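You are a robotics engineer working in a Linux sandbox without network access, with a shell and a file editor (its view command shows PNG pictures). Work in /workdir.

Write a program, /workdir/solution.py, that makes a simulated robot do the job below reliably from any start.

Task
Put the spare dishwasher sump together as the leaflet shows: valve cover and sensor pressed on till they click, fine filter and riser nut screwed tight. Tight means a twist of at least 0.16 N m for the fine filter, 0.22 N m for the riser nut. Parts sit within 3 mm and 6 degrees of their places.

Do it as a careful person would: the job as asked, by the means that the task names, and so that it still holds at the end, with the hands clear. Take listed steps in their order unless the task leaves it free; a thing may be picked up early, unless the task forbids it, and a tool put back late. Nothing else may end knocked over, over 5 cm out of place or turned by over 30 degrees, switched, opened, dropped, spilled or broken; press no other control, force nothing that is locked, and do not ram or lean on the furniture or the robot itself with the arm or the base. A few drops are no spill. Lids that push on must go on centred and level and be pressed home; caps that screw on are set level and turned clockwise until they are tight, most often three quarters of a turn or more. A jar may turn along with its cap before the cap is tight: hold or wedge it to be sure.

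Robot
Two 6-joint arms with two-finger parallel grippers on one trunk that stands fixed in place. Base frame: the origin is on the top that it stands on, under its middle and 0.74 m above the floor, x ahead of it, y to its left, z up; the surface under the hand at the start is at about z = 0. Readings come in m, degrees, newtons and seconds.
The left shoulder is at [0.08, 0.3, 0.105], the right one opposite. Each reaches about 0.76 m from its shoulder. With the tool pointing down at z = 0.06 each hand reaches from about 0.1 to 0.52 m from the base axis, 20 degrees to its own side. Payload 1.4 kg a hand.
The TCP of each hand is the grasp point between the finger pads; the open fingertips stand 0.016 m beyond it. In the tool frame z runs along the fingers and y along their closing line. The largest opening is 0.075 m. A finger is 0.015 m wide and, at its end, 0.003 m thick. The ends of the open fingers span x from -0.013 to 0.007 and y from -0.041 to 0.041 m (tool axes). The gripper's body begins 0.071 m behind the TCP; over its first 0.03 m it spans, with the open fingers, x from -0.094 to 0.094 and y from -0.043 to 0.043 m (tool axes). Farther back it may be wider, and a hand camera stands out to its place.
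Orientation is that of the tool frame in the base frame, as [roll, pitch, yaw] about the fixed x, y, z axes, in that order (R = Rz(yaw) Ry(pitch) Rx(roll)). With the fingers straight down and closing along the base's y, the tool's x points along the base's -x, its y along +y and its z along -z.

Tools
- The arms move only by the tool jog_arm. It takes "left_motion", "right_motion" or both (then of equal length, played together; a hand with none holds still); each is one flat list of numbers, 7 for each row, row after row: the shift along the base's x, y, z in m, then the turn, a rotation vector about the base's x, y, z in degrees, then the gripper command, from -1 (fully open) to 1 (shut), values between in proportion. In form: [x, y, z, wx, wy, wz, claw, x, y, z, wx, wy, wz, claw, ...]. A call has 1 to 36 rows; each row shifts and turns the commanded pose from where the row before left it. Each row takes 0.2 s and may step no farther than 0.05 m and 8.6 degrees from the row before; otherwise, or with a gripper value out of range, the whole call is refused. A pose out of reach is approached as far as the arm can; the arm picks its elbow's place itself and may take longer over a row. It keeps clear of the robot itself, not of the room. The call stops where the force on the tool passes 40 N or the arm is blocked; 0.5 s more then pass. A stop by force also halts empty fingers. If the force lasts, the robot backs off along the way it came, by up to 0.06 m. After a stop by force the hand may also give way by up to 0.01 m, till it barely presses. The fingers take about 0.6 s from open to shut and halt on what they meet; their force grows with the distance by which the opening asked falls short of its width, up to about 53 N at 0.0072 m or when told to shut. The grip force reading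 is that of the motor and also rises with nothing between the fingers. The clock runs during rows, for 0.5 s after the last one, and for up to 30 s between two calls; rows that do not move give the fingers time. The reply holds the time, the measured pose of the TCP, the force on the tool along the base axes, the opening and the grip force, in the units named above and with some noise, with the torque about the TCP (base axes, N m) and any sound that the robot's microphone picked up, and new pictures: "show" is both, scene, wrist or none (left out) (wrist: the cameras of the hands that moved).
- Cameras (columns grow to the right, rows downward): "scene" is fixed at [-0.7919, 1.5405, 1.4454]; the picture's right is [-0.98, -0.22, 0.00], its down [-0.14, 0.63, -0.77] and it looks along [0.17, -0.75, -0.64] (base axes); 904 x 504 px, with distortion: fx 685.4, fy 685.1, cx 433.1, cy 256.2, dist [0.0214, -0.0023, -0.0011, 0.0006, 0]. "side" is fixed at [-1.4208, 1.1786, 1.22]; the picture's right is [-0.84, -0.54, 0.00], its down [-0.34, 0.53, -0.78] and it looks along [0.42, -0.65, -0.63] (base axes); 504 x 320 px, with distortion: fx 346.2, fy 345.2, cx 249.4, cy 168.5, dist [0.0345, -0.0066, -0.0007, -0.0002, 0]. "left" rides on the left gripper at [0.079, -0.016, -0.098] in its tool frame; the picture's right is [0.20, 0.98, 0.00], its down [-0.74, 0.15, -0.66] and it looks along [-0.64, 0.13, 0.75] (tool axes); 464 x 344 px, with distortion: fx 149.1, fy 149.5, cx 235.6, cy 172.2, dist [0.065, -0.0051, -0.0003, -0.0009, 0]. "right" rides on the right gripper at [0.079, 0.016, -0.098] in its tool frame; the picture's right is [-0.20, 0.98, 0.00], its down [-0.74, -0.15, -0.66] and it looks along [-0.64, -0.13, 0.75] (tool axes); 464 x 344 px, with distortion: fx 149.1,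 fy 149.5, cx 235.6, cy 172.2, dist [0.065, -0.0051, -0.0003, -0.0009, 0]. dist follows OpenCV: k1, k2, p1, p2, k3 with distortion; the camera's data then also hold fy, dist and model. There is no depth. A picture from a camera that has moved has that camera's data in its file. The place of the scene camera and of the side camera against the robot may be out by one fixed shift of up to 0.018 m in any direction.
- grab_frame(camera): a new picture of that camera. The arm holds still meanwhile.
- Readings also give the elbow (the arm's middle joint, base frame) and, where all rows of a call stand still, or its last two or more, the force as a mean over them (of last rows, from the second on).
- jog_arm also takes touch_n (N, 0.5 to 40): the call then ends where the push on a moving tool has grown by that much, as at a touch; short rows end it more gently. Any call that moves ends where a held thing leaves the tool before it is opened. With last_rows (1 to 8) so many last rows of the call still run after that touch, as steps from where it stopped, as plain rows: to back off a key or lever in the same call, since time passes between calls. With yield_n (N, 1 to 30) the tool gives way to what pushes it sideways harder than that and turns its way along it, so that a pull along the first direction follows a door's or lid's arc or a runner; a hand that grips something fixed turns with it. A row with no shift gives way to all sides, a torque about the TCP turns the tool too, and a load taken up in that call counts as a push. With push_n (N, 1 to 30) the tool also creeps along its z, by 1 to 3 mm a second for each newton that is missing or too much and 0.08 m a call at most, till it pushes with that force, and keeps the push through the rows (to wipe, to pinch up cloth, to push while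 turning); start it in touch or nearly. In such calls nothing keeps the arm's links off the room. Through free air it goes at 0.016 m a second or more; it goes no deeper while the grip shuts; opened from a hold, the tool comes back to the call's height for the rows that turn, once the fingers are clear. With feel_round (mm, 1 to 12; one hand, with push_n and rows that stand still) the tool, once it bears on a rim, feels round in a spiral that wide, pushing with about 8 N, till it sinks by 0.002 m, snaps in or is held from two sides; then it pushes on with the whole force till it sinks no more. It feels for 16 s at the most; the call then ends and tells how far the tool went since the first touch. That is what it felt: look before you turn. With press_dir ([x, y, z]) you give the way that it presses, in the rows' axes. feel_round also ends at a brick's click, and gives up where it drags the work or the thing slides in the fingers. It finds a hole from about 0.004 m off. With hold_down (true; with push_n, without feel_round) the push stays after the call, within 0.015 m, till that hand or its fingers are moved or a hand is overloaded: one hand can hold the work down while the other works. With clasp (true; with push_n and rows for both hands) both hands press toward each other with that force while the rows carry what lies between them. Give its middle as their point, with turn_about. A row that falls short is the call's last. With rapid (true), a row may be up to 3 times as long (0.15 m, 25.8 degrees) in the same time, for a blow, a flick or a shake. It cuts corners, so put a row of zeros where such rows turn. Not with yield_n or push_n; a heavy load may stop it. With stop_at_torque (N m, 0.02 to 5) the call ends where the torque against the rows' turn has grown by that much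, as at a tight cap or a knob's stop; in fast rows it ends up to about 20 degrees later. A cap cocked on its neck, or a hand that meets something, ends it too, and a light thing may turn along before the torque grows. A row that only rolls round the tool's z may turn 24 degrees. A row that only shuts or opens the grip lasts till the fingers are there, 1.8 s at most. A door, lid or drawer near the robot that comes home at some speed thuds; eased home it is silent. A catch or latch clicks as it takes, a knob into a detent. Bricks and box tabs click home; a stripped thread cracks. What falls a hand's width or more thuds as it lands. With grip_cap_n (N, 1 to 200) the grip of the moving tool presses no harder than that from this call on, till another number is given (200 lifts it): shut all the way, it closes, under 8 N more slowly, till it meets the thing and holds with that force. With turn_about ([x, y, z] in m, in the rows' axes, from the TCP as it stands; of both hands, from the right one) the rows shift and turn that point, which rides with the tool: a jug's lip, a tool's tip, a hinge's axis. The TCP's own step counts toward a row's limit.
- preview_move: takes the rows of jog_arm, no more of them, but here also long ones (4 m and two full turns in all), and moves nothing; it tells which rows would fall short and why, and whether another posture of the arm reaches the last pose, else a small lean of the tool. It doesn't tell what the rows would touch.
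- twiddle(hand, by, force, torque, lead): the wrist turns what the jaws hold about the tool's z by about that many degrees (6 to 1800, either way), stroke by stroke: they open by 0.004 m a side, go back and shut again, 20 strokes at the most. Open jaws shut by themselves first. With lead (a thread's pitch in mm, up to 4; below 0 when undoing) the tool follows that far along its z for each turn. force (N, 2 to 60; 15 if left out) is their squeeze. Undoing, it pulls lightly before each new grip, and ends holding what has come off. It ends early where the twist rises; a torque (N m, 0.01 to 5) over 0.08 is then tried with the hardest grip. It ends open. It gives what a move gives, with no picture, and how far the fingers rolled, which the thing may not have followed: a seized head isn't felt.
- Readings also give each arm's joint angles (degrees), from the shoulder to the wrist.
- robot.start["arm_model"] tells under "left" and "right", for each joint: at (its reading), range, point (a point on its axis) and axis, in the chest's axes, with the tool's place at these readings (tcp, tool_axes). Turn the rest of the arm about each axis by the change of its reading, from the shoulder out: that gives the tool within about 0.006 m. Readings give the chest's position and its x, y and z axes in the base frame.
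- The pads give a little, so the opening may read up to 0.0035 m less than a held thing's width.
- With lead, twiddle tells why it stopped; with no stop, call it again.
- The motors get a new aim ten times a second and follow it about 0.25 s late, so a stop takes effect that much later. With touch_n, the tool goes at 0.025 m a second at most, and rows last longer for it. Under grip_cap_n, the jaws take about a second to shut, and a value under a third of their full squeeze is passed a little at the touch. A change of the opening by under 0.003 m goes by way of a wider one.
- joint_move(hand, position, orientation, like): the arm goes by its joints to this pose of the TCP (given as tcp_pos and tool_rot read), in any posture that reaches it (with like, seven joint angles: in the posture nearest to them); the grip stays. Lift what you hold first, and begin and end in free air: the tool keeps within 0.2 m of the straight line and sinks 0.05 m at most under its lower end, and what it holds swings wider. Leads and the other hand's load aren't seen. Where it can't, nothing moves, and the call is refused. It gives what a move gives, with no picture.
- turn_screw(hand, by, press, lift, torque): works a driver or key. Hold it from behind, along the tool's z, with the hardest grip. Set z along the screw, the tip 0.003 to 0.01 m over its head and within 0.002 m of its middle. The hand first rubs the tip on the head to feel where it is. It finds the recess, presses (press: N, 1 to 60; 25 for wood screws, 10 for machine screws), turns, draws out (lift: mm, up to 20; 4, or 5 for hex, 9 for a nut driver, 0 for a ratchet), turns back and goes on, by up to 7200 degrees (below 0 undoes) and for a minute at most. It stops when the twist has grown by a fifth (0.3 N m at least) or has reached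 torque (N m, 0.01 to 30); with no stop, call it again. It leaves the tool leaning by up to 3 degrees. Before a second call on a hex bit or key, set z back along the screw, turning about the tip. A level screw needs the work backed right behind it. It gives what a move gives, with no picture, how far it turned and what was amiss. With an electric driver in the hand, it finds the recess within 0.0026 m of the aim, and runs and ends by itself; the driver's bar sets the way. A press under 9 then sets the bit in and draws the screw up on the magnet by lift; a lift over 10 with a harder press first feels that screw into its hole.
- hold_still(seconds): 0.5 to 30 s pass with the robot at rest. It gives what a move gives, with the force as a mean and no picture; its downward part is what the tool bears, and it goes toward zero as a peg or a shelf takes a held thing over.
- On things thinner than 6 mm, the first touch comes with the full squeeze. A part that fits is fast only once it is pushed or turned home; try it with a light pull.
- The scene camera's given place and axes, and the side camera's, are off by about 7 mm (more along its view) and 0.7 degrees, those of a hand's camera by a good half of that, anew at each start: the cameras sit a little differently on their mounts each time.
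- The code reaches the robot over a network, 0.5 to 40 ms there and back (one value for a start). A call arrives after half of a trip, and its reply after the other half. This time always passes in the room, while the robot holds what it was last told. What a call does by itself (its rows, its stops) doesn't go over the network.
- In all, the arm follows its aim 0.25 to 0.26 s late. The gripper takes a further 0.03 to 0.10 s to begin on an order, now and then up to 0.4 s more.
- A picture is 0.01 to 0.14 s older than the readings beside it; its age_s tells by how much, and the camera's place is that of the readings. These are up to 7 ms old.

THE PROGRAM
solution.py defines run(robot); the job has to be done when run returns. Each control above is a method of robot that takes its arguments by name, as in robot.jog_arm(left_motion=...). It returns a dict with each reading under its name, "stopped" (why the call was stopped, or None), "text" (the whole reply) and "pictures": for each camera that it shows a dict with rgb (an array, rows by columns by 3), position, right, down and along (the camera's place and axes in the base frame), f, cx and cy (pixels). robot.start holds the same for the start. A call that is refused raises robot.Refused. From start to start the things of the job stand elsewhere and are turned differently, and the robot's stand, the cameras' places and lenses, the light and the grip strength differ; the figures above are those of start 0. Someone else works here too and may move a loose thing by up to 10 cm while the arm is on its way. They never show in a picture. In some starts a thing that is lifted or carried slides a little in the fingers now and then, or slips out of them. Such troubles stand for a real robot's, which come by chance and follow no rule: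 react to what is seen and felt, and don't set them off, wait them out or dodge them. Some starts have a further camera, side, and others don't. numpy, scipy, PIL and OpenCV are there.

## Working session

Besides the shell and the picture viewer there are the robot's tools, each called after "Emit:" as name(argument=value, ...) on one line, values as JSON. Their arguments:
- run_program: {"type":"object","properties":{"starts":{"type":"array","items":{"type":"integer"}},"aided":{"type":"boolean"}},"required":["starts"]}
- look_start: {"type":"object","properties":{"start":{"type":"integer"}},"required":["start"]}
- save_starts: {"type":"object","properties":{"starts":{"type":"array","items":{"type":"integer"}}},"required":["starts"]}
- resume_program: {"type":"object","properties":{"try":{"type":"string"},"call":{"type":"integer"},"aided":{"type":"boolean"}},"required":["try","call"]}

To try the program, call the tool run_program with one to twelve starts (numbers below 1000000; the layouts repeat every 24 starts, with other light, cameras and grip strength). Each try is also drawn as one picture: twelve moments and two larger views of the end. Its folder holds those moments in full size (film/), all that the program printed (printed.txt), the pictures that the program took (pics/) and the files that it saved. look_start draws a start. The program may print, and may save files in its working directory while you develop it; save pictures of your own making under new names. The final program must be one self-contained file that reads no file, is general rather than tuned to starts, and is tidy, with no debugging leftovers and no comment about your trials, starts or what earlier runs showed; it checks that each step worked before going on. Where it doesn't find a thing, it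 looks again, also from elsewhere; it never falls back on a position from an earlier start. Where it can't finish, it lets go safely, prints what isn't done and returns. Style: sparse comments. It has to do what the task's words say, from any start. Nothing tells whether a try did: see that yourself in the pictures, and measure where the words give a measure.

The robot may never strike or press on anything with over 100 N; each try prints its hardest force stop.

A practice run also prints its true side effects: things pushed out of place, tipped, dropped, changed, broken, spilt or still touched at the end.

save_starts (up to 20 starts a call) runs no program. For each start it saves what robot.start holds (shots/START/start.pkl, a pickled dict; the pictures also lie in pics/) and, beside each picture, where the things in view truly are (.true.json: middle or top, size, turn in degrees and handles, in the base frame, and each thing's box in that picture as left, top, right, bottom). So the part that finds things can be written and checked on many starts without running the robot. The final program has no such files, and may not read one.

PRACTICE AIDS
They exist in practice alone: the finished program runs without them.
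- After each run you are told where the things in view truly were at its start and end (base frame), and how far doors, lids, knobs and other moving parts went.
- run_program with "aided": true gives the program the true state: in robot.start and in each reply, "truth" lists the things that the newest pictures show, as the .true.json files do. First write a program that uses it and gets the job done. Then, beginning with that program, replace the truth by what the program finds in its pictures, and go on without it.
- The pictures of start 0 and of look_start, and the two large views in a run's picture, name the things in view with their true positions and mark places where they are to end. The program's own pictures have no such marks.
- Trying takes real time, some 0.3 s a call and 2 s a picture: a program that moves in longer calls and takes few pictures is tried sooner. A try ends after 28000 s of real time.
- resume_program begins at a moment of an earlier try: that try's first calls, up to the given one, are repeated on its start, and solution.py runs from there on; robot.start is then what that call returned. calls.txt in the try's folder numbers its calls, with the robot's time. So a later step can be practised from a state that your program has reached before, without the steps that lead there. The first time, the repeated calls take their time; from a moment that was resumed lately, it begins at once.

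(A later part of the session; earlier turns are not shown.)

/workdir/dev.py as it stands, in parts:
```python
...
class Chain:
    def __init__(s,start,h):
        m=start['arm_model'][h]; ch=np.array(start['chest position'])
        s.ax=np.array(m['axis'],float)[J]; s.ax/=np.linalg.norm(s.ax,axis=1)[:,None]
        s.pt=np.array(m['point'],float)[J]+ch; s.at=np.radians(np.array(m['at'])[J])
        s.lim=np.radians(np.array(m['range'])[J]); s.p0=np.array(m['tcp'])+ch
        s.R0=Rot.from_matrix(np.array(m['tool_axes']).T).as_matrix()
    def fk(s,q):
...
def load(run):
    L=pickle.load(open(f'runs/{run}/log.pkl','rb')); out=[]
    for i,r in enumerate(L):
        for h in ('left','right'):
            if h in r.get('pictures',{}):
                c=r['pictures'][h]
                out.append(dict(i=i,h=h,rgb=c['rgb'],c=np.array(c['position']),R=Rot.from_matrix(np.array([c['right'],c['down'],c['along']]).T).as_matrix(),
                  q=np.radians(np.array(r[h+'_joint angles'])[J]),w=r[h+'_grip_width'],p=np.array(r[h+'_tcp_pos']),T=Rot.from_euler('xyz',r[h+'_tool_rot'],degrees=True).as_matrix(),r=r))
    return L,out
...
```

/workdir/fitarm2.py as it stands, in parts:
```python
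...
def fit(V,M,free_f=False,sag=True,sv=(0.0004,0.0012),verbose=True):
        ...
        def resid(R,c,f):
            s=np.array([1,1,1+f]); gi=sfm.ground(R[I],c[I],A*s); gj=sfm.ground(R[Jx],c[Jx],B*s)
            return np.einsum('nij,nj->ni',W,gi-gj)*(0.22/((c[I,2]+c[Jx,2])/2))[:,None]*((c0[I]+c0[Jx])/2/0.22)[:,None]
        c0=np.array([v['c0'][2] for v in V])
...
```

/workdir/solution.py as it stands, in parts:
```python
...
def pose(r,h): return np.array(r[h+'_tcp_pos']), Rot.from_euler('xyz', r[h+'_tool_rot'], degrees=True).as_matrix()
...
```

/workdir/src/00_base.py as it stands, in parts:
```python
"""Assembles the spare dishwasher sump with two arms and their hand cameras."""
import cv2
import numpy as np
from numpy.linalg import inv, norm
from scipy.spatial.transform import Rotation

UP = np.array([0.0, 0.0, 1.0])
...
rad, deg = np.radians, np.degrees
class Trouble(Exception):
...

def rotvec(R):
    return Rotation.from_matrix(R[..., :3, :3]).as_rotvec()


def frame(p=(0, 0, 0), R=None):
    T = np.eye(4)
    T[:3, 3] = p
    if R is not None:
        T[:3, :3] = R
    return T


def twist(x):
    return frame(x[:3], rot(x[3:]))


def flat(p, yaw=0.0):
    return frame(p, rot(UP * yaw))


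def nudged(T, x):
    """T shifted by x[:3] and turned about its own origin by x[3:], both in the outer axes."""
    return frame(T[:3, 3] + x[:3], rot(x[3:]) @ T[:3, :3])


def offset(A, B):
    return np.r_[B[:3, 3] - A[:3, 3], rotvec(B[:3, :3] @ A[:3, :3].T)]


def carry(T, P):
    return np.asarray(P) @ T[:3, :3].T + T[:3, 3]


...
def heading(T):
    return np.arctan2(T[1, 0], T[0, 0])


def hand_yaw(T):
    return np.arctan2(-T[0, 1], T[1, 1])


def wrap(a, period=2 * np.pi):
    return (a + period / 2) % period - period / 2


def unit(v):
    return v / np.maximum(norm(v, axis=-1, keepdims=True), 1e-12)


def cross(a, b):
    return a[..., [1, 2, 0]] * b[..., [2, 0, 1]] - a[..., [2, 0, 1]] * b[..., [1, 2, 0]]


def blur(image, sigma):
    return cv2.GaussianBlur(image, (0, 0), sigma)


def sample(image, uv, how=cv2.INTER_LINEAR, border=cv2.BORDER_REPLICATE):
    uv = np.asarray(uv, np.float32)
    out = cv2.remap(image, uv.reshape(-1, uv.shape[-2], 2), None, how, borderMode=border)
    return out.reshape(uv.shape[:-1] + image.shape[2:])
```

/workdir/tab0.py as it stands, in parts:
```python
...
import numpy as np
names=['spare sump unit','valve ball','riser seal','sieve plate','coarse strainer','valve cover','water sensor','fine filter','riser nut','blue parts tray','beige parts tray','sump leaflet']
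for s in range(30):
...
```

View /workdir/v/a.png

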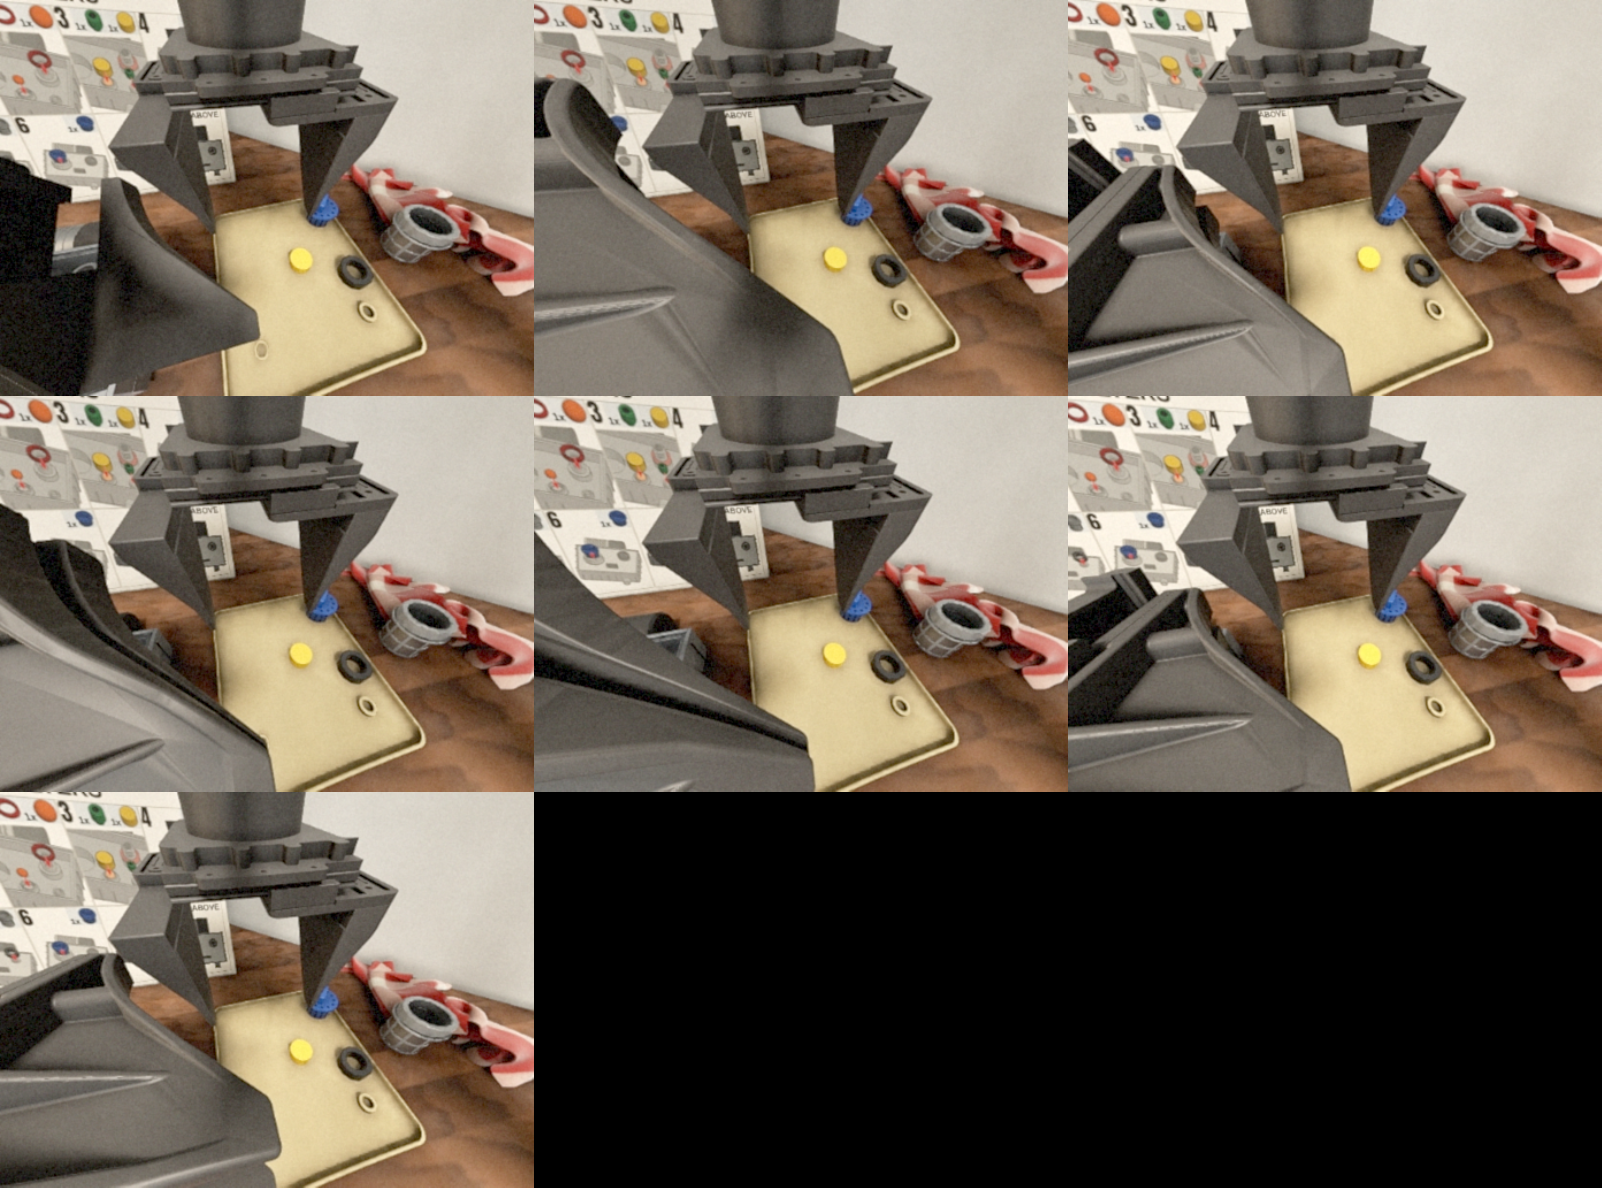

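```bash
cd /workdir && python3 -c "
from dev import *
L,V=load('006_start0')
r=L[3]
print({k:v for k,v in r.items() if k not in('pictures','text')})
print({k:v for k,v in r['pictures']['left'].items() if k!='rgb'})
print(r['text'])
print(L[0].keys())
"; head -c 1200 runs/006_start0/calls.txt; cat run_sfm.py
```

```text
{'stopped': None, 't': 7.9, 'left_tcp_pos': [0.1693, 0.141, 0.0891], 'left_tool_rot': [-179.8, 0.2, 125.0], 'left_contact_force': [-0.2, 0.6, 0.3], 'left_wrist_torque': [0.01, 0.02, -0.03], 'left_grip_width': 0.075, 'left_grip_force': 0.1, 'left_joint angles': [55.3, -7.2, 0.0, 119.5, 67.6, 89.8, 0.3], 'left_elbow': [0.0531, 0.3111, 0.3671], 'right_tcp_pos': [0.1686, -0.1394, 0.0905], 'right_tool_rot': [179.7, 0.3, -124.7], 'right_contact_force': [0.3, -0.5, -0.4], 'right_wrist_torque': [-0.01, -0.01, -0.03], 'right_grip_width': 0.075, 'right_grip_force': 0.0, 'right_joint angles': [55.6, -7.2, 0.0, 119.1, 67.8, 89.7, 0.3], 'right_elbow': [0.053, -0.3111, 0.367], "left joints allow a turn about the tool's z of": [130.0, -120.0], "right joints allow a turn about the tool's z of": [120.0, -130.0], 'chest position': [-0.0001, 0.0002, 0.1051], 'chest axes': [[1.0, 0.0, 0.0], [0.0, 1.0, 0.0], [0.0, 0.0, 1.0]]}
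{'position': array([0.1116, 0.1967, 0.1868]), 'right': array([ 0.686 ,  0.7276, -0.0031]), 'down': array([ 0.5494, -0.5151,  0.6579]), 'along': array([ 0.4771, -0.453 , -0.7531]), 'f': 149.1, 'cx': 235.6, 'cy': 172.2, 'fy': 149.5, 'dist': array([ 0.065 , -0.0051, -0.0003, -0.0009,  0.    ]), 'model': 'radial', 'age_s': 0.023}
t: 7.9
left_tcp_pos: [0.1693, 0.141, 0.0891]
left_tool_rot: [-179.8, 0.2, 125.0]
left_contact_force: [-0.2, 0.6, 0.3]
left_wrist_torque: [0.01, 0.02, -0.03]
left_grip_width: 0.075
left_grip_force: 0.1
left_joint angles: [55.3, -7.2, 0.0, 119.5, 67.6, 89.8, 0.3]
left_elbow: [0.0531, 0.3111, 0.3671]
right_tcp_pos: [0.1686, -0.1394, 0.0905]
right_tool_rot: [179.7, 0.3, -124.7]
right_contact_force: [0.3, -0.5, -0.4]
right_wrist_torque: [-0.01, -0.01, -0.03]
right_grip_width: 0.075
right_grip_force: 0.0
right_joint angles: [55.6, -7.2, 0.0, 119.1, 67.8, 89.7, 0.3]
right_elbow: [0.053, -0.3111, 0.367]
left joints allow a turn about the tool's z of: [130.0, -120.0]
right joints allow a turn about the tool's z of: [120.0, -130.0]
chest position: [-0.0001, 0.0002, 0.1051]
chest axes: [[1.0, 0.0, 0.0], [0.0, 1.0, 0.0], [0.0, 0.0, 1.0]]
dict_keys(['stopped', 'text', 't', 'left_tcp_pos', 'left_tool_rot', 'left_contact_force', 'left_wrist_torque', 'left_grip_width', 'left_grip_force', 'left_joint angles', 'left_elbow', 'right_tcp_pos', 'right_tool_rot', 'right_contact_force', 'right_wrist_torque', 'right_grip_width', 'right_grip_force', 'right_joint angles', 'right_elbow', 'chest position', 'chest axes', 'pictures', 'arm_model'])
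1 2.0 s jog_arm
2 5.1 s jog_arm
3 7.9 s jog_arm
4 11.7 s jog_arm
5 13.0 s jog_arm
6 16.2 s jog_arm
7 19.4 s jog_arm
8 22.1 s jog_arm
9 23.7 s jog_arm
10 25.8 s jog_arm
11 27.8 s jog_arm
12 31.0 s jog_arm
13 33.9 s jog_arm
14 37.1 s jog_arm
15 39.6 s jog_arm
16 40.8 s jog_arm
17 42.0 s jog_arm
18 44.3 s jog_arm
19 46.7 s jog_arm
20 49.6 s jog_arm
21 51.2 s jog_arm
22 52.9 s jog_arm
23 54.1 s jog_arm
24 55.2 s jog_arm
25 56.4 s jog_arm
26 58.1 s jog_arm
27 59.3 s jog_arm
28 61.0 s jog_arm
29 62.2 s jog_arm
30 65.2 s jog_arm
31 66.3 s jog_arm
32 68.0 s jog_arm
33 69.1 s jog_arm
from dev import *
import sys
from sfm import *
for run in sys.argv[1:]:
    L,V=load(run); V=[v for v in V if v['i']<=14]; prep(V)
    for res,half,reach,sc in ((0.002,0.024,0.034,1.0),(0.0015,0.018,0.008,0.4),(0.0012,0.016,0.004,0.3)):
        M=match(V,res,half,reach); solve_free(V,M,sc)
    print([v['n'] for v in V])
    pickle.dump((V,M),open(f'runs/{run}/VM.pkl','wb'))
```

```bash
cd /workdir && cat > src/10_linkage.py <<'EOF'
class Linkage:
    """An arm's kinematics, and the errors that lie between its readings and its true pose."""

    JOINTS = [0, 1, 3, 4, 5, 6]
    # joint offsets, pose of the foot, sag of three joints, seat of the camera
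    SPREAD = np.repeat([0.06, 0.004, 0.012, 0.005, 0.005, 0.006], [6, 3, 3, 3, 3, 3])

    def __init__(self, start, side):
        model, chest = start["arm_model"][side], np.array(start["chest position"])
        axes, points, zero, limits = (np.array(model[key], float)[self.JOINTS]
                                      for key in ("axis", "point", "at", "range"))
        self.side, self.sign = side, 1 if side == "left" else -1
        self.axes, self.points = unit(axes), points + chest
        self.zero, self.limits = rad(zero), rad(limits)
        self.tool = frame(model["tcp"] + chest, upright(np.transpose(model["tool_axes"])))
        self.foot = self.points[0] * [1, 1, 0]
        self.screws = np.zeros((6, 4, 4))
        self.screws[:, :3, :3] = skew(self.axes)
        self.screws[:, :3, 3] = cross(self.points, self.axes)
        self.seat = inv(self.reading(start)) @ camera_pose(start["pictures"][side])
        self.errors = np.zeros(len(self.SPREAD))
        self.expected, self.spread = self.errors.copy(), self.SPREAD.copy()

    def reading(self, reply):
        turn = Rotation.from_euler("xyz", reply[self.side + "_tool_rot"], degrees=True)
        return frame(reply[self.side + "_tcp_pos"], turn.as_matrix())

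    def angles(self, reply):
        near = rad(np.array(reply[self.side + "_joint angles"])[self.JOINTS])
        return self.solve(self.reading(reply), near, self.chain)[0]

    @property
    def mount(self):
        return nudged(self.seat, self.errors[15:])

    def chain(self, q, T=np.eye(4)):
        """The tool's pose as it is read, and a point and the axis of each joint."""
        T = np.broadcast_to(T, q.shape[:-1] + (4, 4))
        points, axes = [], []
        for j, S in enumerate(self.screws):
            points.append(T[..., :3, :3] @ self.points[j] + T[..., :3, 3])
            axes.append(T[..., :3, :3] @ self.axes[j])
            a = (q[..., j] - self.zero[j])[..., None, None]
            T = T @ (np.eye(4) + np.sin(a) * S + (1 - np.cos(a)) * (S @ S))
        return T @ self.tool, np.stack(points, -2), np.stack(axes, -2)

    def weight(self, q):
        """The torque that the arm's weight puts on the shoulder, elbow and wrist."""
        T, points, axes = self.chain(q)
        middles = np.concatenate([(points[..., 1:4, :] + points[..., 2:5, :]) / 2,
                                  points[..., 5:, :] + 0.03 * T[..., None, :3, 2]], -2)
        pulls = np.outer([-13.7, -9.8, -4.4, -10.8], UP)
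        return np.stack([(cross(middles[..., j:, :] - points[..., j + 1, None, :], pulls[j:])
                          * axes[..., j + 1, None, :]).sum((-1, -2)) for j in range(3)], -1)

    def true_chain(self, q):
        bent = q + self.errors[:6]
        bent[..., 1:4] += self.errors[12:15] * self.weight(q)
        return self.chain(bent, frame(self.foot) @ twist(self.errors[6:12]) @ frame(-self.foot))

    def true(self, q):
        return self.true_chain(q)[0]

    def solve(self, goal, near=None, chain=None):
        """The joint readings at which the tool truly has these poses, and whether there are any."""
        if near is None:
            wrist = goal[..., :3, :] @ [-0.044, 0, -0.165, 1] - self.foot
            bearing = np.arctan2(wrist[..., 1], wrist[..., 0])
            near = np.tile(rad([0.0, 20, 80, 70, 90, 0]), bearing.shape + (1,))
            near[..., 0] = bearing * np.sign(self.axes[0, 2])
            near[..., 5] = wrap(hand_yaw(goal) - bearing) * np.sign(self.axes[5, 2])
        q = np.broadcast_to(near, goal.shape[:-2] + (6,)).copy()
        for _ in range(16):
            T, points, axes = (chain or self.true_chain)(q)
            miss = offset(T, goal) * [1, 1, 1, 0.2, 0.2, 0.2]
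            if np.abs(miss).max() < 1e-6:
                break
            J = np.concatenate([cross(axes, T[..., None, :3, 3] - points), 0.2 * axes], -1)
            step = np.linalg.solve(J @ J.swapaxes(-1, -2) + 1e-5 * np.eye(6), J @ miss[..., None])[..., 0]
            q += step / np.maximum(1, np.abs(step).max(-1, keepdims=True) / 0.4)
        return q, norm(miss, axis=-1) < 1e-4

    def slack(self, q):
        return np.minimum(q - self.limits[:, 0], self.limits[:, 1] - q).min(-1)

    def sensitivity(self, q):
        """How the camera's pose changes with each of the errors."""
        T, points, axes = self.true_chain(q)
        eye, zero, R = carry(T, self.mount[:3, 3]), np.zeros((3, 3)), T[:3, :3]
        joints = np.c_[cross(axes, eye - points), axes].T
        foot = np.block([[np.eye(3), -skew(eye - self.foot)], [zero, np.eye(3)]])
        return np.c_[joints, foot, joints[:, 1:4] * self.weight(q), np.block([[R, zero], [zero, R]])]
EOF
python3 - <<'EOF'
import re
s=open('/workdir/src/00_base.py').read()
s=s.replace('''def rotvec(R):
    return Rotation.from_matrix(R[..., :3, :3]).as_rotvec()
''','''def rotvec(R):
    return Rotation.from_matrix(R.reshape(-1, 3, 3)).as_rotvec().reshape(R.shape[:-1])


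def upright(R):
    return Rotation.from_matrix(R).as_matrix()
'''.replace('upright','mended'))
s=s.replace('''    return np.r_[B[:3, 3] - A[:3, 3], rotvec(B[:3, :3] @ A[:3, :3].T)]
''','''    turn = rotvec(B[..., :3, :3] @ A[..., :3, :3].swapaxes(-1, -2))
    return np.concatenate([B[..., :3, 3] - A[..., :3, 3], turn], -1)
''')
s=s.replace('''    return np.asarray(P) @ T[:3, :3].T + T[:3, 3]
''','''    P = np.asarray(P)
    return P @ T[..., :3, :3].swapaxes(-1, -2) + (T[..., None, :3, 3] if P.ndim > 1 else T[..., :3, 3])
''')
s=s.replace("np.arctan2(-T[0, 1], T[1, 1])","np.arctan2(-T[..., 0, 1], T[..., 1, 1])")
s=s.replace('''def blur(''','''def skew(v):
    return cross(np.eye(3), v[..., None, :])


def blur(''')
open('/workdir/src/00_base.py','w').write(s)
s=open('/workdir/src/10_linkage.py').read().replace('upright(','mended(')
open('/workdir/src/10_linkage.py','w').write(s)
EOF
cat > src/20_view.py <<'EOF'
def camera_pose(picture):
    return frame(picture["position"], mended(np.transpose([picture[k] for k in ("right", "down", "along")])))


class View:
    """A hand camera's picture, with the pose that it was truly taken from."""

    def __init__(self, arm, reply, picture):
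        self.arm, self.q, self.width = arm, arm.angles(reply), reply[arm.side + "_grip_width"]
        self.rgb = np.asarray(picture["rgb"])
        self.focus = np.array([picture["f"], picture.get("fy", picture["f"])])
        self.centre = np.array([picture["cx"], picture["cy"]])
        self.dist = np.array(picture.get("dist", np.zeros(5)), float)
        self.slop = np.zeros(6)
        self.update()

    def update(self):
        self.pose = nudged(self.arm.true(self.q) @ self.arm.mount, self.slop)
        self.hand = self.pose @ inv(self.arm.mount)
        self.eye = self.pose[:3, 3]

    def local(self, P):
        return (P - self.eye) @ self.pose[:3, :3]

    def pixels(self, X):
        k1, k2, p1, p2, _ = self.dist
        x, y = (X[..., i] / np.maximum(X[..., 2], 1e-4) for i in (0, 1))
        r2 = np.minimum(x * x + y * y, 7)
        k = 1 + k1 * r2 + k2 * r2 * r2
        return np.stack([x * k + 2 * p1 * x * y + p2 * (r2 + 2 * x * x),
                         y * k + 2 * p2 * x * y + p1 * (r2 + 2 * y * y)], -1) * self.focus + self.centre

    def project(self, P):
        return self.pixels(self.local(np.asarray(P)))

    def inside(self, uv, margin=3):
        return ((uv > margin) & (uv < np.array(self.rgb.shape[1::-1]) - 1 - margin)).all(-1)

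    def pixel_size(self, P):
        """How much of a level surface one pixel covers at these points."""
        X = self.local(P)
        size = X[..., 2] * norm(X, axis=-1) / np.maximum(self.eye[2] - P[..., 2], 1e-3) / self.focus[0]
        return np.where(X[..., 2] > 0.02, size, np.inf)

    @cached_property
    def light(self):
        return np.log(self.rgb.astype(np.float32).mean(-1) + 8)

    @cached_property
    def tints(self):
        logs = np.log(blur(self.rgb.astype(np.float32), 1.0) + 4)
        return logs[..., 0] - logs[..., 1], logs[..., 1] - logs[..., 2]

    @cached_property
    def wood(self):
        a, b = self.tints
        brown = (a > 0.25) & (a < 0.95) & (b > 0.12) & (b < 0.9) & (a < 2.2 * b + 0.1) & (b < 1.35 * a)
        return cv2.erode((brown & (self.light > 3.3)).astype(np.uint8), np.ones((5, 5), np.uint8))


def lattice(low, high, step, z=0.0):
    xs, ys = np.arange(low[0], high[0], step), np.arange(low[1], high[1], step)
    return np.stack(np.broadcast_arrays(xs[:, None], ys[None, :], z), -1)
EOF
cat > src/30_calibrate.py <<'EOF'
def grain(view, grid, step):
    """The bench top's wood grain as this view shows it from above, and where it shows."""
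    uv = view.project(grid)
    seen = sample(view.wood, uv, cv2.INTER_NEAREST, cv2.BORDER_CONSTANT) & (view.pixel_size(grid) < 0.0045)
    seen = seen.astype(np.float32)
    shade = sample(view.light, uv, cv2.INTER_CUBIC) * seen
    fine, coarse = (blur(shade, s / step) / (blur(seen, s / step) + 1e-4) for s in (0.0012, 0.005))
    return (fine - coarse) * seen, seen


def best_shift(patch, window):
    """Where the patch lies in the window, from its middle, and how firmly in each direction."""
    score = cv2.matchTemplate(window, patch, cv2.TM_CCOEFF_NORMED)
    at = np.array(np.unravel_index(score.argmax(), score.shape))
    if score.max() < 0.6 or at.min() == 0 or at.max() == len(score) - 1:
        return None
    n = score[at[0] - 1:at[0] + 2, at[1] - 1:at[1] + 2]
    mixed = (n[0, 2] + n[2, 0] - n[2, 2] - n[0, 0]) / 4
    curve = np.array([[2 * n[1, 1] - n[2, 1] - n[0, 1], mixed], [mixed, 2 * n[1, 1] - n[1, 2] - n[1, 0]]])
    firm, ways = np.linalg.eigh(curve)
    if firm[0] < 1e-4:
        return None
    rest = np.linalg.solve(curve, [n[2, 1] - n[0, 1], n[1, 2] - n[1, 0]]) / 2
    if np.abs(rest).max() > 1.2:
        return None
    return at - len(score) // 2 + rest, (ways * np.sqrt(firm / max(1 - n[1, 1], 0.05))).T


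def match_grain(views, step, half, reach):
    grid = lattice((-0.1, -0.75), (0.62, 0.75), step)
    h, r = int(half / step), int(np.ceil(reach / step))
    maps, whole = [], []
    for view in views:
        texture, seen = grain(view, grid, step)
        maps.append(np.pad(texture, h + r))
        whole.append(cv2.blur(seen, (2 * h + 1, 2 * h + 1))[::h, ::h] > 0.93)
    matches = []
    for i, view in enumerate(views):
        others = sorted(set(range(len(views))) - {i}, key=lambda j: -(whole[i] & whole[j]).sum())
        for j in others[:4] + others[4:30:3]:
            cells = np.argwhere(whole[i] & whole[j]) * h
            for a, b in cells[::len(cells) // 40 + 1]:
                found = best_shift(maps[i][a + r:a + r + 2 * h + 1, b + r:b + r + 2 * h + 1],
                                   maps[j][a:a + 2 * (h + r) + 1, b:b + 2 * (h + r) + 1])
                if found:
                    there = grid[a, b] + np.r_[found[0] * step, 0]
                    matches.append(((i, j), (view.local(grid[a, b]), views[j].local(there)), found[1] / step))
    if len(matches) < 100:
        raise Trouble("the bench top shows too little to calibrate the arms")
    return [np.array(column) for column in zip(*matches)]


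def adjust(arms, views, pairs, rays, firmness):
    """Fits the arms' errors so that all views agree on where the grain lies."""
    n, size = len(views), len(Linkage.SPREAD)
    spread = np.concatenate([arm.spread for arm in arms] + [np.repeat([0.0004, 0.0012], 3)] * n)
    rows = np.broadcast_to(np.arange(2 * len(pairs)).reshape(-1, 1, 2, 1), (len(pairs), 2, 2, 6))
    columns = np.broadcast_to(pairs[..., None, None] * 6 + np.arange(6), rows.shape)
    heights = np.array([view.eye[2] for view in views])[pairs].mean(1)
    for tolerance in np.maximum(0.3, 18 * 0.5 ** np.arange(11)):
        poses = np.array([view.pose for view in views])[pairs]
        ways, eyes = np.einsum("nkij,nkj->nki", poses[..., :3, :3], rays), poses[..., :3, 3]
        sight = -ways * eyes[..., 2:] / ways[..., 2:]
        # measured against the cameras' height, or shrinking the world would fit best
        firm = firmness * (heights / eyes[..., 2].mean(1))[:, None, None]
        miss = np.einsum("nij,nj->ni", firm, -np.diff(eyes + sight, axis=1)[:, 0, :2])
        onto = firm[:, None] @ (np.eye(3)[:2] - (ways[..., :2] / ways[..., 2:])[..., None] * UP)
        J = np.concatenate([onto, -onto @ skew(sight)], -1) * np.array([1, -1])[:, None, None]
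        J[..., 2] -= (miss / eyes[..., 2].sum(1, keepdims=True))[:, None]
        weight = 0.6 / np.sqrt(tolerance ** 2 + (miss ** 2).sum(1))
        J = csr_matrix(((J * weight[:, None, None, None]).ravel(), (rows.ravel(), columns.ravel())),
                       (2 * len(pairs), 6 * n))
        effect = np.c_[np.zeros((6 * n, size * len(arms))), np.eye(6 * n)]
        for k, view in enumerate(views):
            first = size * arms.index(view.arm)
            effect[6 * k:6 * k + 6, first:first + size] = view.arm.sensitivity(view.q)
        state = np.concatenate([arm.errors - arm.expected for arm in arms] + [view.slop for view in views])
        state -= np.linalg.solve(effect.T @ (J.T @ J).toarray() @ effect + np.diag(spread ** -2),
                                 effect.T @ (J.T @ (miss * weight[:, None]).ravel()) + state / spread ** 2)
        for k, arm in enumerate(arms):
            arm.errors = arm.expected + state[size * k:size * (k + 1)]
        for view, slop in zip(views, state[size * len(arms):].reshape(n, 6)):
            view.slop = slop
            view.update()
    return np.median(norm(miss, axis=1))


def calibrate(arms, views, rough):
    for stage in ((0.002, 0.024, 0.04), (0.0015, 0.018, 0.008), (0.0012, 0.016, 0.004))[0 if rough else 1:]:
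        miss = adjust(arms, views, *match_grain(views, *stage))
    return miss
EOF
sed -i 's/^import cv2$/from functools import cached_property\n\nimport cv2/; s/^from scipy.spatial.transform import Rotation/from scipy.sparse import csr_matrix\nfrom scipy.spatial.transform import Rotation/' src/00_base.py
cat > build.py <<'EOF'
"""python3 build.py [exp.py]: concatenates src/*.py (+ an experiment) into lib.py / solution.py"""
import glob,sys
def text(): return '\n\n\n'.join(open(f).read().strip('\n') for f in sorted(glob.glob('/workdir/src/*.py')))+'\n'
def lib():
    open('/workdir/lib.py','w').write(text())
if __name__=='__main__':
    lib(); t=text()
    for f in sys.argv[1:]: t+='\n\n'+open(f).read()
    open('/workdir/solution.py','w').write(t)
EOF
cat > off.py <<'EOF'
import build; build.lib()
from lib import *
import pickle,sys,time,glob,json,os
np.set_printoptions(precision=4,suppress=True,linewidth=170)
def loadlog(run,upto=999):
    L=pickle.load(open(f'runs/{run}/log.pkl','rb')); arms=[Linkage(L[0],h) for h in ('left','right')]; V=[]
    for i,r in enumerate(L[:upto+1]):
        for a in arms:
            if a.side in r.get('pictures',{}): V.append(View(a,r,r['pictures'][a.side])); V[-1].i=i
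    return L,arms,V
def report(arms,V):
    for a in arms:
        t=a.errors; print(a.side[0],'dq',deg(t[:6]).round(1),'base',(1000*t[6:9]).round(1),deg(t[9:12]).round(2),'sag',deg(t[12:15]).round(2),'mount',(1000*t[15:18]).round(1),deg(t[18:]).round(2))
    d=np.array([v.slop for v in V]); print('  slop',(1000*d[:,:3].std(0)).round(2),deg(d[:,3:].std(0)).round(3))
def crop(v,P,half,px=480,gamma=0.75,img=None):
    P=np.array(P,float); d=P-v.eye; L=norm(d); z=d/L; x=np.cross(z,UP)
    if norm(x)<0.15: x=-v.pose[:3,0]; x=x-z*(x@z)
    x/=norm(x); y=np.cross(z,x); s=(np.arange(px)-px/2+0.5)/px*2*half
    uv=v.project(P+s[None,:,None]*x+s[:,None,None]*y)
    im=sample(v.rgb if img is None else img,uv,cv2.INTER_CUBIC,cv2.BORDER_CONSTANT)
    eye=v.eye.copy()
    f=lambda Q: (lambda w:(np.stack([w@x,w@y],-1)/(w@z)[...,None]*L/(2*half)*px+px/2-0.5))(np.asarray(Q)-eye)
    return np.ascontiguousarray((255*(im[...,::-1]/255.)**gamma).astype(np.uint8)),f
def dots(im,uv,col=(0,0,255),r=1.2):
    for q in np.reshape(uv,(-1,2)):
        if np.abs(q).max()<5000: cv2.circle(im,tuple((q*16).astype(int)),int(r*16),col,-1,cv2.LINE_AA,4)
def label(im,t): cv2.putText(im,str(t),(2,13),0,0.45,(0,0,255),1); return im
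def tile(ims,cols,out='v/a.png'):
    ims=list(ims)
    while len(ims)%cols: ims.append(np.zeros_like(ims[0]))
    cv2.imwrite(out,np.vstack([np.hstack(ims[i:i+cols]) for i in range(0,len(ims),cols)]))
EOF
python3 -c "
from off import *
for run in ('006_start0','006_start1','006_start3'):
    L,arms,V=loadlog(run,14); t=time.time(); print(calibrate(arms,V,True),time.time()-t); report(arms,V)
"; python3 fitarm2.py 006_start0 006_start1 006_start3
```

```text
0.23568356841319993 8.647674798965454
l dq [-0.8  0.2 -0.4 -0.8 -2.2  1.5] base [ 0.5 -0.2 -2.2] [ 0.21 -1.11  0.03] sag [0.04 0.14 0.46] mount [ 7.3  4.4 -1.4] [ 0.27  0.14 -0.07]
r dq [ 0.5  0.3 -0.4 -1.4  2.2  2.5] base [-0.5  0.2 -2.8] [ 0.18 -1.26  0.02] sag [0.06 0.15 0.34] mount [-1.9  0.8 -6. ] [-0.04 -0.54  0.01]
  slop [0.22 0.27 0.25] [0.072 0.04  0.133]
0.24177944066418264 7.902831792831421
l dq [ 0.4 -0.  -0.8 -0.9 -0.4 -0.2] base [-0.4  1.5 -4.2] [ 0.16 -0.68 -0.02] sag [0.05 0.09 0.25] mount [-6.7 -1.8  2.7] [0.05 0.03 0.03]
r dq [-1.3  0.2 -0.5 -0.4 -2.7  0. ] base [ 0.4 -1.5 -3.6] [-0.1  -1.26 -0.05] sag [0.05 0.19 0.2 ] mount [ 5.4  2.3 -6.2] [ 0.07  0.02 -0.01]
  slop [0.28 0.21 0.24] [0.065 0.058 0.115]
0.21965610621897164 8.034217357635498
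l dq [-0.6  0.1 -0.7 -0.   0.   4.1] base [ 1.7  1.5 -3.3] [ 0.12 -0.97  0.02] sag [0.04 0.14 0.49] mount [-3.3  7.1 -0.8] [ 0.06 -0.18 -0.11]
r dq [ 0.3  0.  -0.6 -2.2 -0.2  1.5] base [-1.7 -1.5 -2.5] [ 0.06 -0.91  0.01] sag [0.04 0.16 0.43] mount [ 3.6  3.2 -4.4] [ 0.1  -0.   -0.01]
  slop [0.28 0.3  0.21] [0.074 0.053 0.132]
006_start0
L dq [-0.9  0.2 -0.6 -0.7 -2.2  1.5] base [-0.3 -1.  -2.6] [ 0.16 -1.1   0.03] mount [ 7.1  4.7 -1.3] [ 0.29  0.11 -0.07] sag [0.05 0.18 0.42]
R dq [ 0.6  0.3 -0.6 -1.4  2.3  2.5] base [ 0.3  1.  -1.6] [ 0.17 -1.3   0.02] mount [-1.1  0.1 -4.8] [-0.03 -0.62  0.02] sag [0.06 0.2  0.38]
   f 0.002 res [0.22 0.3  0.24] [0.077 0.039 0.141] e 0.236
006_start1
L dq [ 0.   0.  -1.2 -1.  -0.4 -0.3] base [-1.2  0.8 -4.3] [ 0.08 -0.72 -0.  ] mount [-5.3 -1.5  2.5] [-0.05 -0.18  0.03] sag [0.05 0.21 0.2 ]
R dq [-0.9  0.2 -0.7 -0.2 -2.6  0. ] base [ 1.2 -0.8 -3.3] [-0.07 -1.18 -0.04] mount [ 4.4  2.6 -5.9] [ 0.07 -0.03 -0.02] sag [0.04 0.2  0.21]
   f 0.0027 res [0.32 0.25 0.28] [0.059 0.056 0.129] e 0.237
006_start3
L dq [-0.5  0.2 -0.7 -0.1 -0.   4.2] base [ 1.3  1.4 -2.8] [ 0.1  -0.86  0.02] mount [-3.9  6.7 -1. ] [ 0.05 -0.23 -0.1 ] sag [0.03 0.12 0.51]
R dq [ 0.3  0.1 -0.7 -2.1 -0.2  1.4] base [-1.3 -1.4 -2.1] [ 0.09 -0.84  0.01] mount [ 4.5  2.7 -4.4] [ 0.1  -0.08 -0.01] sag [0.04 0.14 0.44]
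   f 0.0023 res [0.29 0.31 0.24] [0.074 0.045 0.13 ] e 0.217
sd [0.81 0.13 0.72 0.31 0.04 0.34] [3.7 2.9 1.2] [0.04 0.05 0.67] [0.3 0.7 0.8] [0.03 0.03 0.34 0.01 0.14 0.13] 0.0004520668356941204
```

```bash
cd /workdir && python3 -c "
from off import *
for run in ('005_start0','005_start8'):
    L,arms,V=loadlog(run); t=time.time(); print(len(V),calibrate(arms,V,True),time.time()-t); report(arms,V)
    for v in V:
        for k in ('light','tints','wood'): v.__dict__.pop(k,None)
    pickle.dump((arms,V),open(f'runs/{run}/cal.pkl','wb'))
" && python3 -c "
from off import *
arms,V=pickle.load(open('runs/005_start0/cal.pkl','rb'))
ims=[]
for z in (0.028,0.034,0.040,0.046,0.058,0.064):
    g=lattice((0.24,0.05),(0.39,0.27),0.0004,z)[::-1,::-1]
    S=np.array([sample(v.rgb,v.project(g),cv2.INTER_CUBIC) for v in V[2:19]])
    ims.append(label(np.ascontiguousarray((255*(np.median(S,0)[...,::-1]/255)**0.75).astype(np.uint8)),z))
tile(ims,3)
"
```

```text
51 0.23267233196270223 16.781452894210815
l dq [-0.8  0.5  0.1 -0.6 -2.2  1.5] base [ 0.2 -0.2 -2. ] [ 0.17 -1.15  0.03] sag [0.03 0.   0.26] mount [ 7.6  4.6 -0.4] [ 0.3   0.11 -0.07]
r dq [ 0.5  0.6 -0.3 -1.3  2.2  2.4] base [-0.2  0.2 -2. ] [ 0.11 -1.33  0.02] sag [0.05 0.1  0.29] mount [-0.9  0.7 -5.3] [-0.01 -0.67  0.02]
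  slop [0.28 0.35 0.21] [0.049 0.035 0.14 ]
51 0.23999353659559933 14.351485967636108
l dq [-1.2  0.3  0.6  2.1 -0.2  4.2] base [ 1.3  1.3 -3.5] [ 0.37 -0.95  0.05] sag [0.03 0.04 0.35] mount [-5.4  2.8 -0. ] [-0.13 -0.16 -0.06]
r dq [ 0.7  0.4  0.2 -0.8 -0.6 -0.5] base [-1.3 -1.3 -1.9] [-0.04 -1.22  0.03] sag [0.04 0.06 0.31] mount [-6.1  1.9  5.4] [-0.14 -0.35 -0.03]
  slop [0.26 0.34 0.18] [0.052 0.04  0.123]
```

View /workdir/v/a.png

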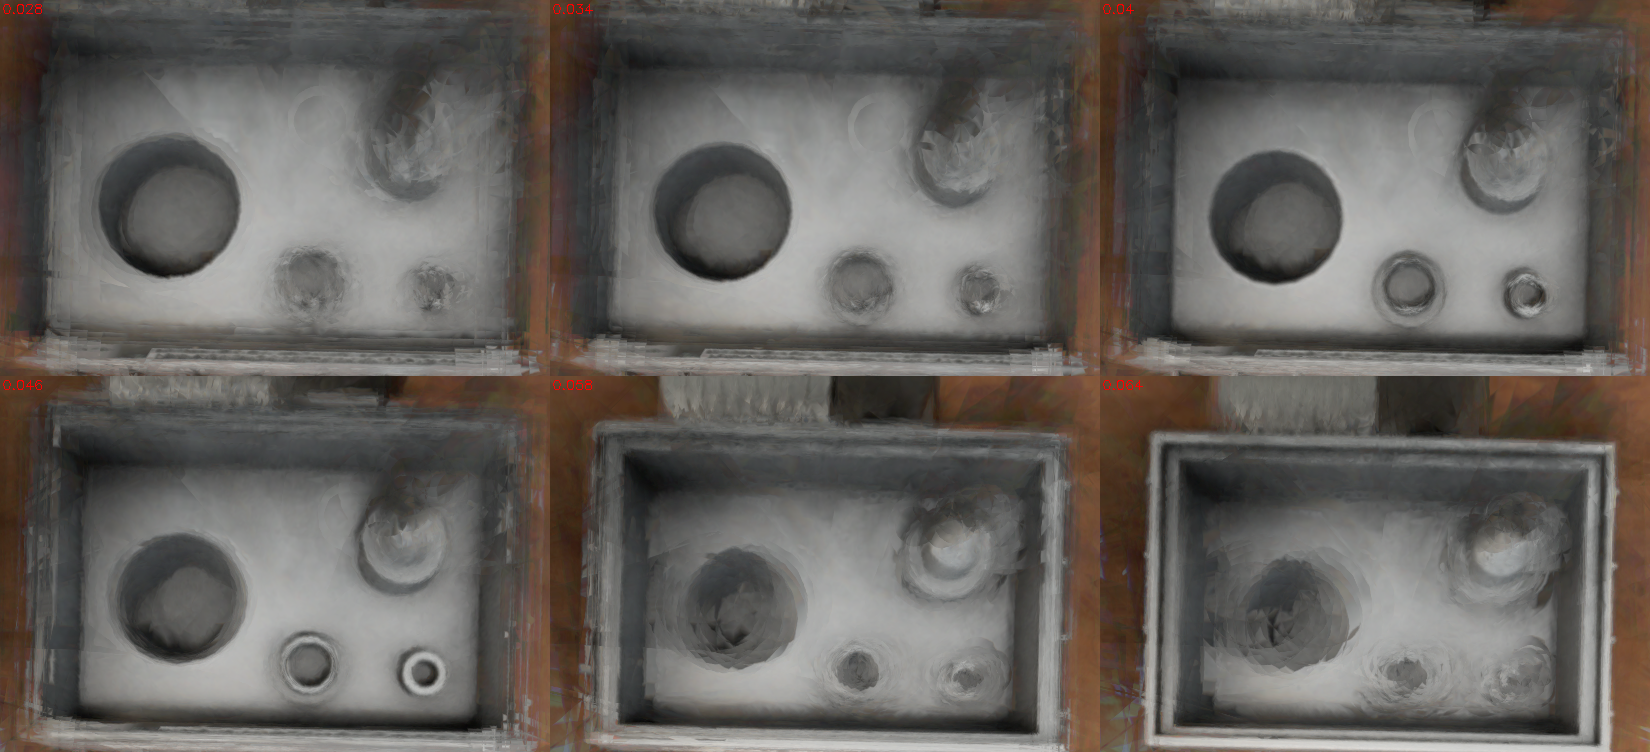

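```bash
cd /workdir && cat > geo0.py <<'EOF'
from off import *
arms,V=pickle.load(open('runs/005_start0/cal.pkl','rb'))
W=V[2:19]+V[34:36]
def stack(c,half,z,step=0.0002,W=W):
    g=lattice(np.array(c)-half,np.array(c)+half,step,z)[::-1,::-1]
    S=np.array([sample(v.rgb.astype(np.float32).mean(-1),v.project(g),cv2.INTER_CUBIC) for v in W]); return S,g
def sharp(c,half,z):
    S,g=stack(c,half,z); S=np.array([s-blur(s,15) for s in S]); m=np.median(S,0); return (m**2).mean()
if __name__=='__main__':
  F={'well':((0.304,0.2),0.032,(0.03,0.046)),'seat':((0.275,0.146),0.012,(0.04,0.056)),'sock':((0.272,0.101),0.010,(0.04,0.056)),'rtop':((0.319,0.11),0.012,(0.074,0.088)),'collar':((0.319,0.11),0.02,(0.048,0.064))}
  ims=[]
  for n,(c,h,(a,b)) in F.items():
    zs=np.arange(a,b,0.0005); s=np.array([sharp(c,h,z) for z in zs]); z=zs[s.argmax()]; print(n,z,s.round(0))
    S,g=stack(c,0.032,z); im=cv2.cvtColor(np.clip(np.median(S,0)*1.4,0,255).astype(np.uint8),cv2.COLOR_GRAY2BGR)[:320,:320]; ims.append(label(im,n+str(z)))
  tile(ims,5)
EOF
python3 geo0.py
```

```text
well 0.03950000000000001 [ 55.  60.  65.  70.  76.  82.  88.  94. 100. 107. 114. 121. 129. 138. 146. 154. 162. 168. 173. 175. 175. 173. 169. 163. 157. 149. 141. 132. 123. 114. 105.  96.]
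seat 0.04950000000000001 [169. 187. 207. 228. 247. 266. 281. 293. 307. 325. 349. 388. 440. 498. 559. 615. 664. 699. 720. 720. 698. 655. 594. 533. 471. 407. 349. 293. 245. 203. 168. 138.]
sock 0.04700000000000001 [ 382.  415.  451.  496.  549.  605.  670.  742.  816.  889.  954. 1007. 1041. 1053. 1054. 1046. 1022.  988.  940.  876.  799.  712.  626.  540.  463.  395.  335.  280.
  234.  195.  163.  136.]
rtop 0.081 [151. 163. 178. 199. 229. 267. 315. 373. 441. 523. 613. 705. 783. 837. 861. 844. 798. 740. 674. 599. 521. 444. 379. 328. 291. 261. 237. 213.]
collar 0.052500000000000005 [68. 70. 72. 74. 76. 79. 81. 83. 85. 86. 85. 84. 82. 79. 76. 73. 69. 66. 63. 61. 58. 56. 54. 52. 51. 50. 49. 48. 47. 47. 47. 47.]
```

View /workdir/v/a.png

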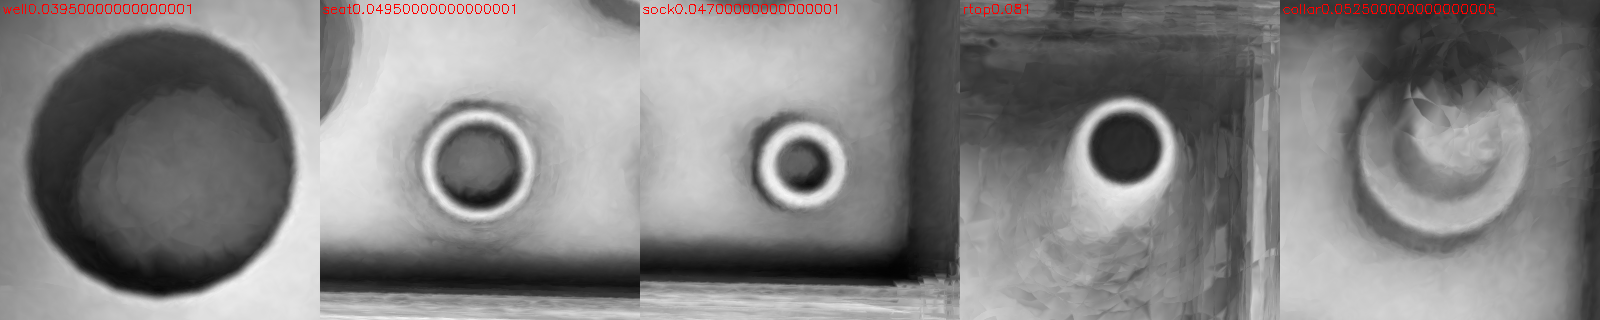

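```bash
cd /workdir && cat > geo1.py <<'EOF'
from off import *
from scipy.optimize import least_squares
def trace(view,image,P,T,reach):
    uv=view.project(P); t=unit(view.project(P+1e-4*T)-uv); n=t[:,::-1]*[1,-1]
    s=np.arange(-reach-0.5,reach+0.51,0.5)
    pr=np.mean([sample(image,(uv+a*t)[:,None]+s[:,None]*n[:,None],cv2.INTER_CUBIC) for a in (-1,0,1)],0)
    g=pr[:,2:]-pr[:,:-2]; k=np.clip(g.argmax(1),1,g.shape[1]-2); i=np.arange(len(g)); a,b,c=g[i,k-1],g[i,k],g[i,k+1]
    ok=(b>=a)&(b>=c)&(b>0)&view.inside(uv)
    off=s[k+1]+0.25*(a-c)/np.minimum(a-2*b+c,-1e-6)*ok
    return uv+off[:,None]*n,n,ok*b/(pr.mean(1)+20)
def circle(x,y,z,r,n,sg):
    a=np.arange(n)*2*np.pi/n; return np.c_[x+r*np.cos(a),y+r*np.sin(a),np.full(n,z)],sg*np.c_[-np.sin(a),np.cos(a),0*a]
def rect(a,b,z,n,sg):
    C=np.array([[a,-b,z],[a,b,z],[-a,b,z],[-a,-b,z],[a,-b,z]]); t=np.linspace(0.08,0.92,n)[:,None]
    return np.vstack([C[i]+(C[i+1]-C[i])*t for i in range(4)]),sg*np.repeat(unit(np.diff(C,axis=0)),n,0)
def freefit(model,p0,W,pose0,reaches=(4,3,2,1.5,1.5),image=lambda v:v.rgb.astype(np.float32).mean(-1),vis=None,prior=3):
    names=list(p0); x0=np.r_[0,0,0,[p0[k] for k in names]]; x=x0.copy()
    def world(x,v):
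        T=nudged(pose0,np.r_[x[:2]/1000,0,0,0,x[2]/100]); E=model(dict(zip(names,x[3:]/1000)),carry(inv(T),v.eye))
        return carry(T,np.vstack([e[0] for e in E])),np.vstack([e[1] for e in E])@T[:3,:3].T,np.concatenate([np.full(len(e[0]),i) for i,e in enumerate(E)]),T
    ims=[image(v) for v in W]
    for reach in reaches:
        O=[]
        for v,im in zip(W,ims):
            P,Tn,I,T=world(x,v); q,n,w=trace(v,im,P,Tn,reach); O.append((q,n,np.clip(w/0.12,0,1)**2*(1 if vis is None else vis(v,P,T))))
        def res(x): return np.concatenate([(x-x0)/prior]+[((v.project(world(x,v)[0])-q)*n).sum(1)*w/0.3 for v,(q,n,w) in zip(W,O)])
        r=least_squares(res,x,loss='cauchy',max_nfev=6); x=r.x
    e=r.fun[len(x):].reshape(len(W),-1)*0.3; w=np.array([o[2] for o in O])
    print('pose',T[:3,3],deg(heading(T)),{k:round(float(a),2) for k,a in zip(names,x[3:])})
    print('per edge: found',[round(float((w[:,I==i]>0.5).mean()),2) for i in range(I.max()+1)],'res',[round(float(np.median(np.abs(e[:,I==i][w[:,I==i]>0.5]))),2) for i in range(I.max()+1)])
    return x,lambda v: world(x,v)[0],T,O
def sump(p,eye):
    return [circle(p['wx'],p['wy'],p['wz'],p['wr'],32,-1),circle(p['vx'],p['vy'],p['vz'],p['vi'],12,-1),circle(p['vx'],p['vy'],p['vz'],p['vo'],14,1),
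      circle(p['sx'],p['sy'],p['sz'],p['si'],10,-1),circle(p['sx'],p['sy'],p['sz'],p['so'],12,1),circle(p['rx'],p['ry'],p['rz'],p['ri'],14,-1),circle(p['rx'],p['ry'],p['rz2'],p['ro'],14,1),
      circle(p['rx'],p['ry'],p['cz'],p['cr'],20,1),rect(p['oa'],p['ob'],p['oz'],12,1),rect(p['ia'],p['ib'],p['oz'],12,-1),rect(p['la'],p['lb'],p['lz'],12,-1)]
if __name__=='__main__':
  p0=dict(wx=0,wy=40,wz=39.5,wr=26.5,vx=-28,vy=-13,vz=49.5,vi=8.5,vo=11,sx=-30,sy=-60,sz=47,si=5.3,so=8.5,rx=21,ry=-51,rz=81,ri=7.5,rz2=81,ro=10,cz=52.5,cr=17,oa=62,ob=92,oz=65,ia=59,ib=89,la=52,lb=82,lz=60)
  arms,V=pickle.load(open('runs/005_start0/cal.pkl','rb')); W=V[2:19]+V[34:36]
  x,f,T,O=freefit(sump,p0,W,flat((0.3035,0.1605,0),rad(-1.2)))
  ims=[]
  for v in (W[0],W[3],W[6]):
    im,g=crop(v,T[:3,3]+[0,0,0.05],0.11,540); dots(im,g(f(v)),r=1); ims.append(im)
  tile(ims,3)
  L=pickle.load(open('shots/8/start.pkl','rb')); print([t for t in json.load(open('shots/8/pics/000_left.true.json'))['things'] if 'sump unit' in t['name']])
EOF
python3 geo1.py
```

```text
pose [0.3022 0.1576 0.    ] -1.3070818634555843 {'wx': 0.06, 'wy': 41.94, 'wz': 39.69, 'wr': 26.81, 'vx': -27.92, 'vy': -12.12, 'vz': 49.33, 'vi': 8.9, 'vo': 11.03, 'sx': -29.91, 'sy': -58.04, 'sz': 47.31, 'si': 5.45, 'so': 8.42, 'rx': 20.09, 'ry': -48.04, 'rz': 81.23, 'ri': 7.27, 'rz2': 81.01, 'ro': 9.97, 'cz': 52.29, 'cr': 16.91, 'oa': 61.93, 'ob': 92.03, 'oz': 65.79, 'ia': 58.17, 'ib': 88.13, 'la': 54.01, 'lb': 82.14, 'lz': 61.57}
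per edge: found [0.97, 1.0, 0.93, 0.95, 0.93, 0.96, 0.69, 0.7, 0.79, 0.88, 0.88] res [0.11, 0.15, 0.17, 0.17, 0.15, 0.11, 0.18, 0.17, 0.16, 0.13, 0.14]
[{'name': 'spare sump unit', 'centre': [0.315, 0.158, 0.041], 'size': [0.19, 0.204, 0.081], 'yaw': -88.0, 'tilt': 0, 'foot_top_z': [0.0, 0.081], 'box': [-14, -15, 216, 125]}]
```

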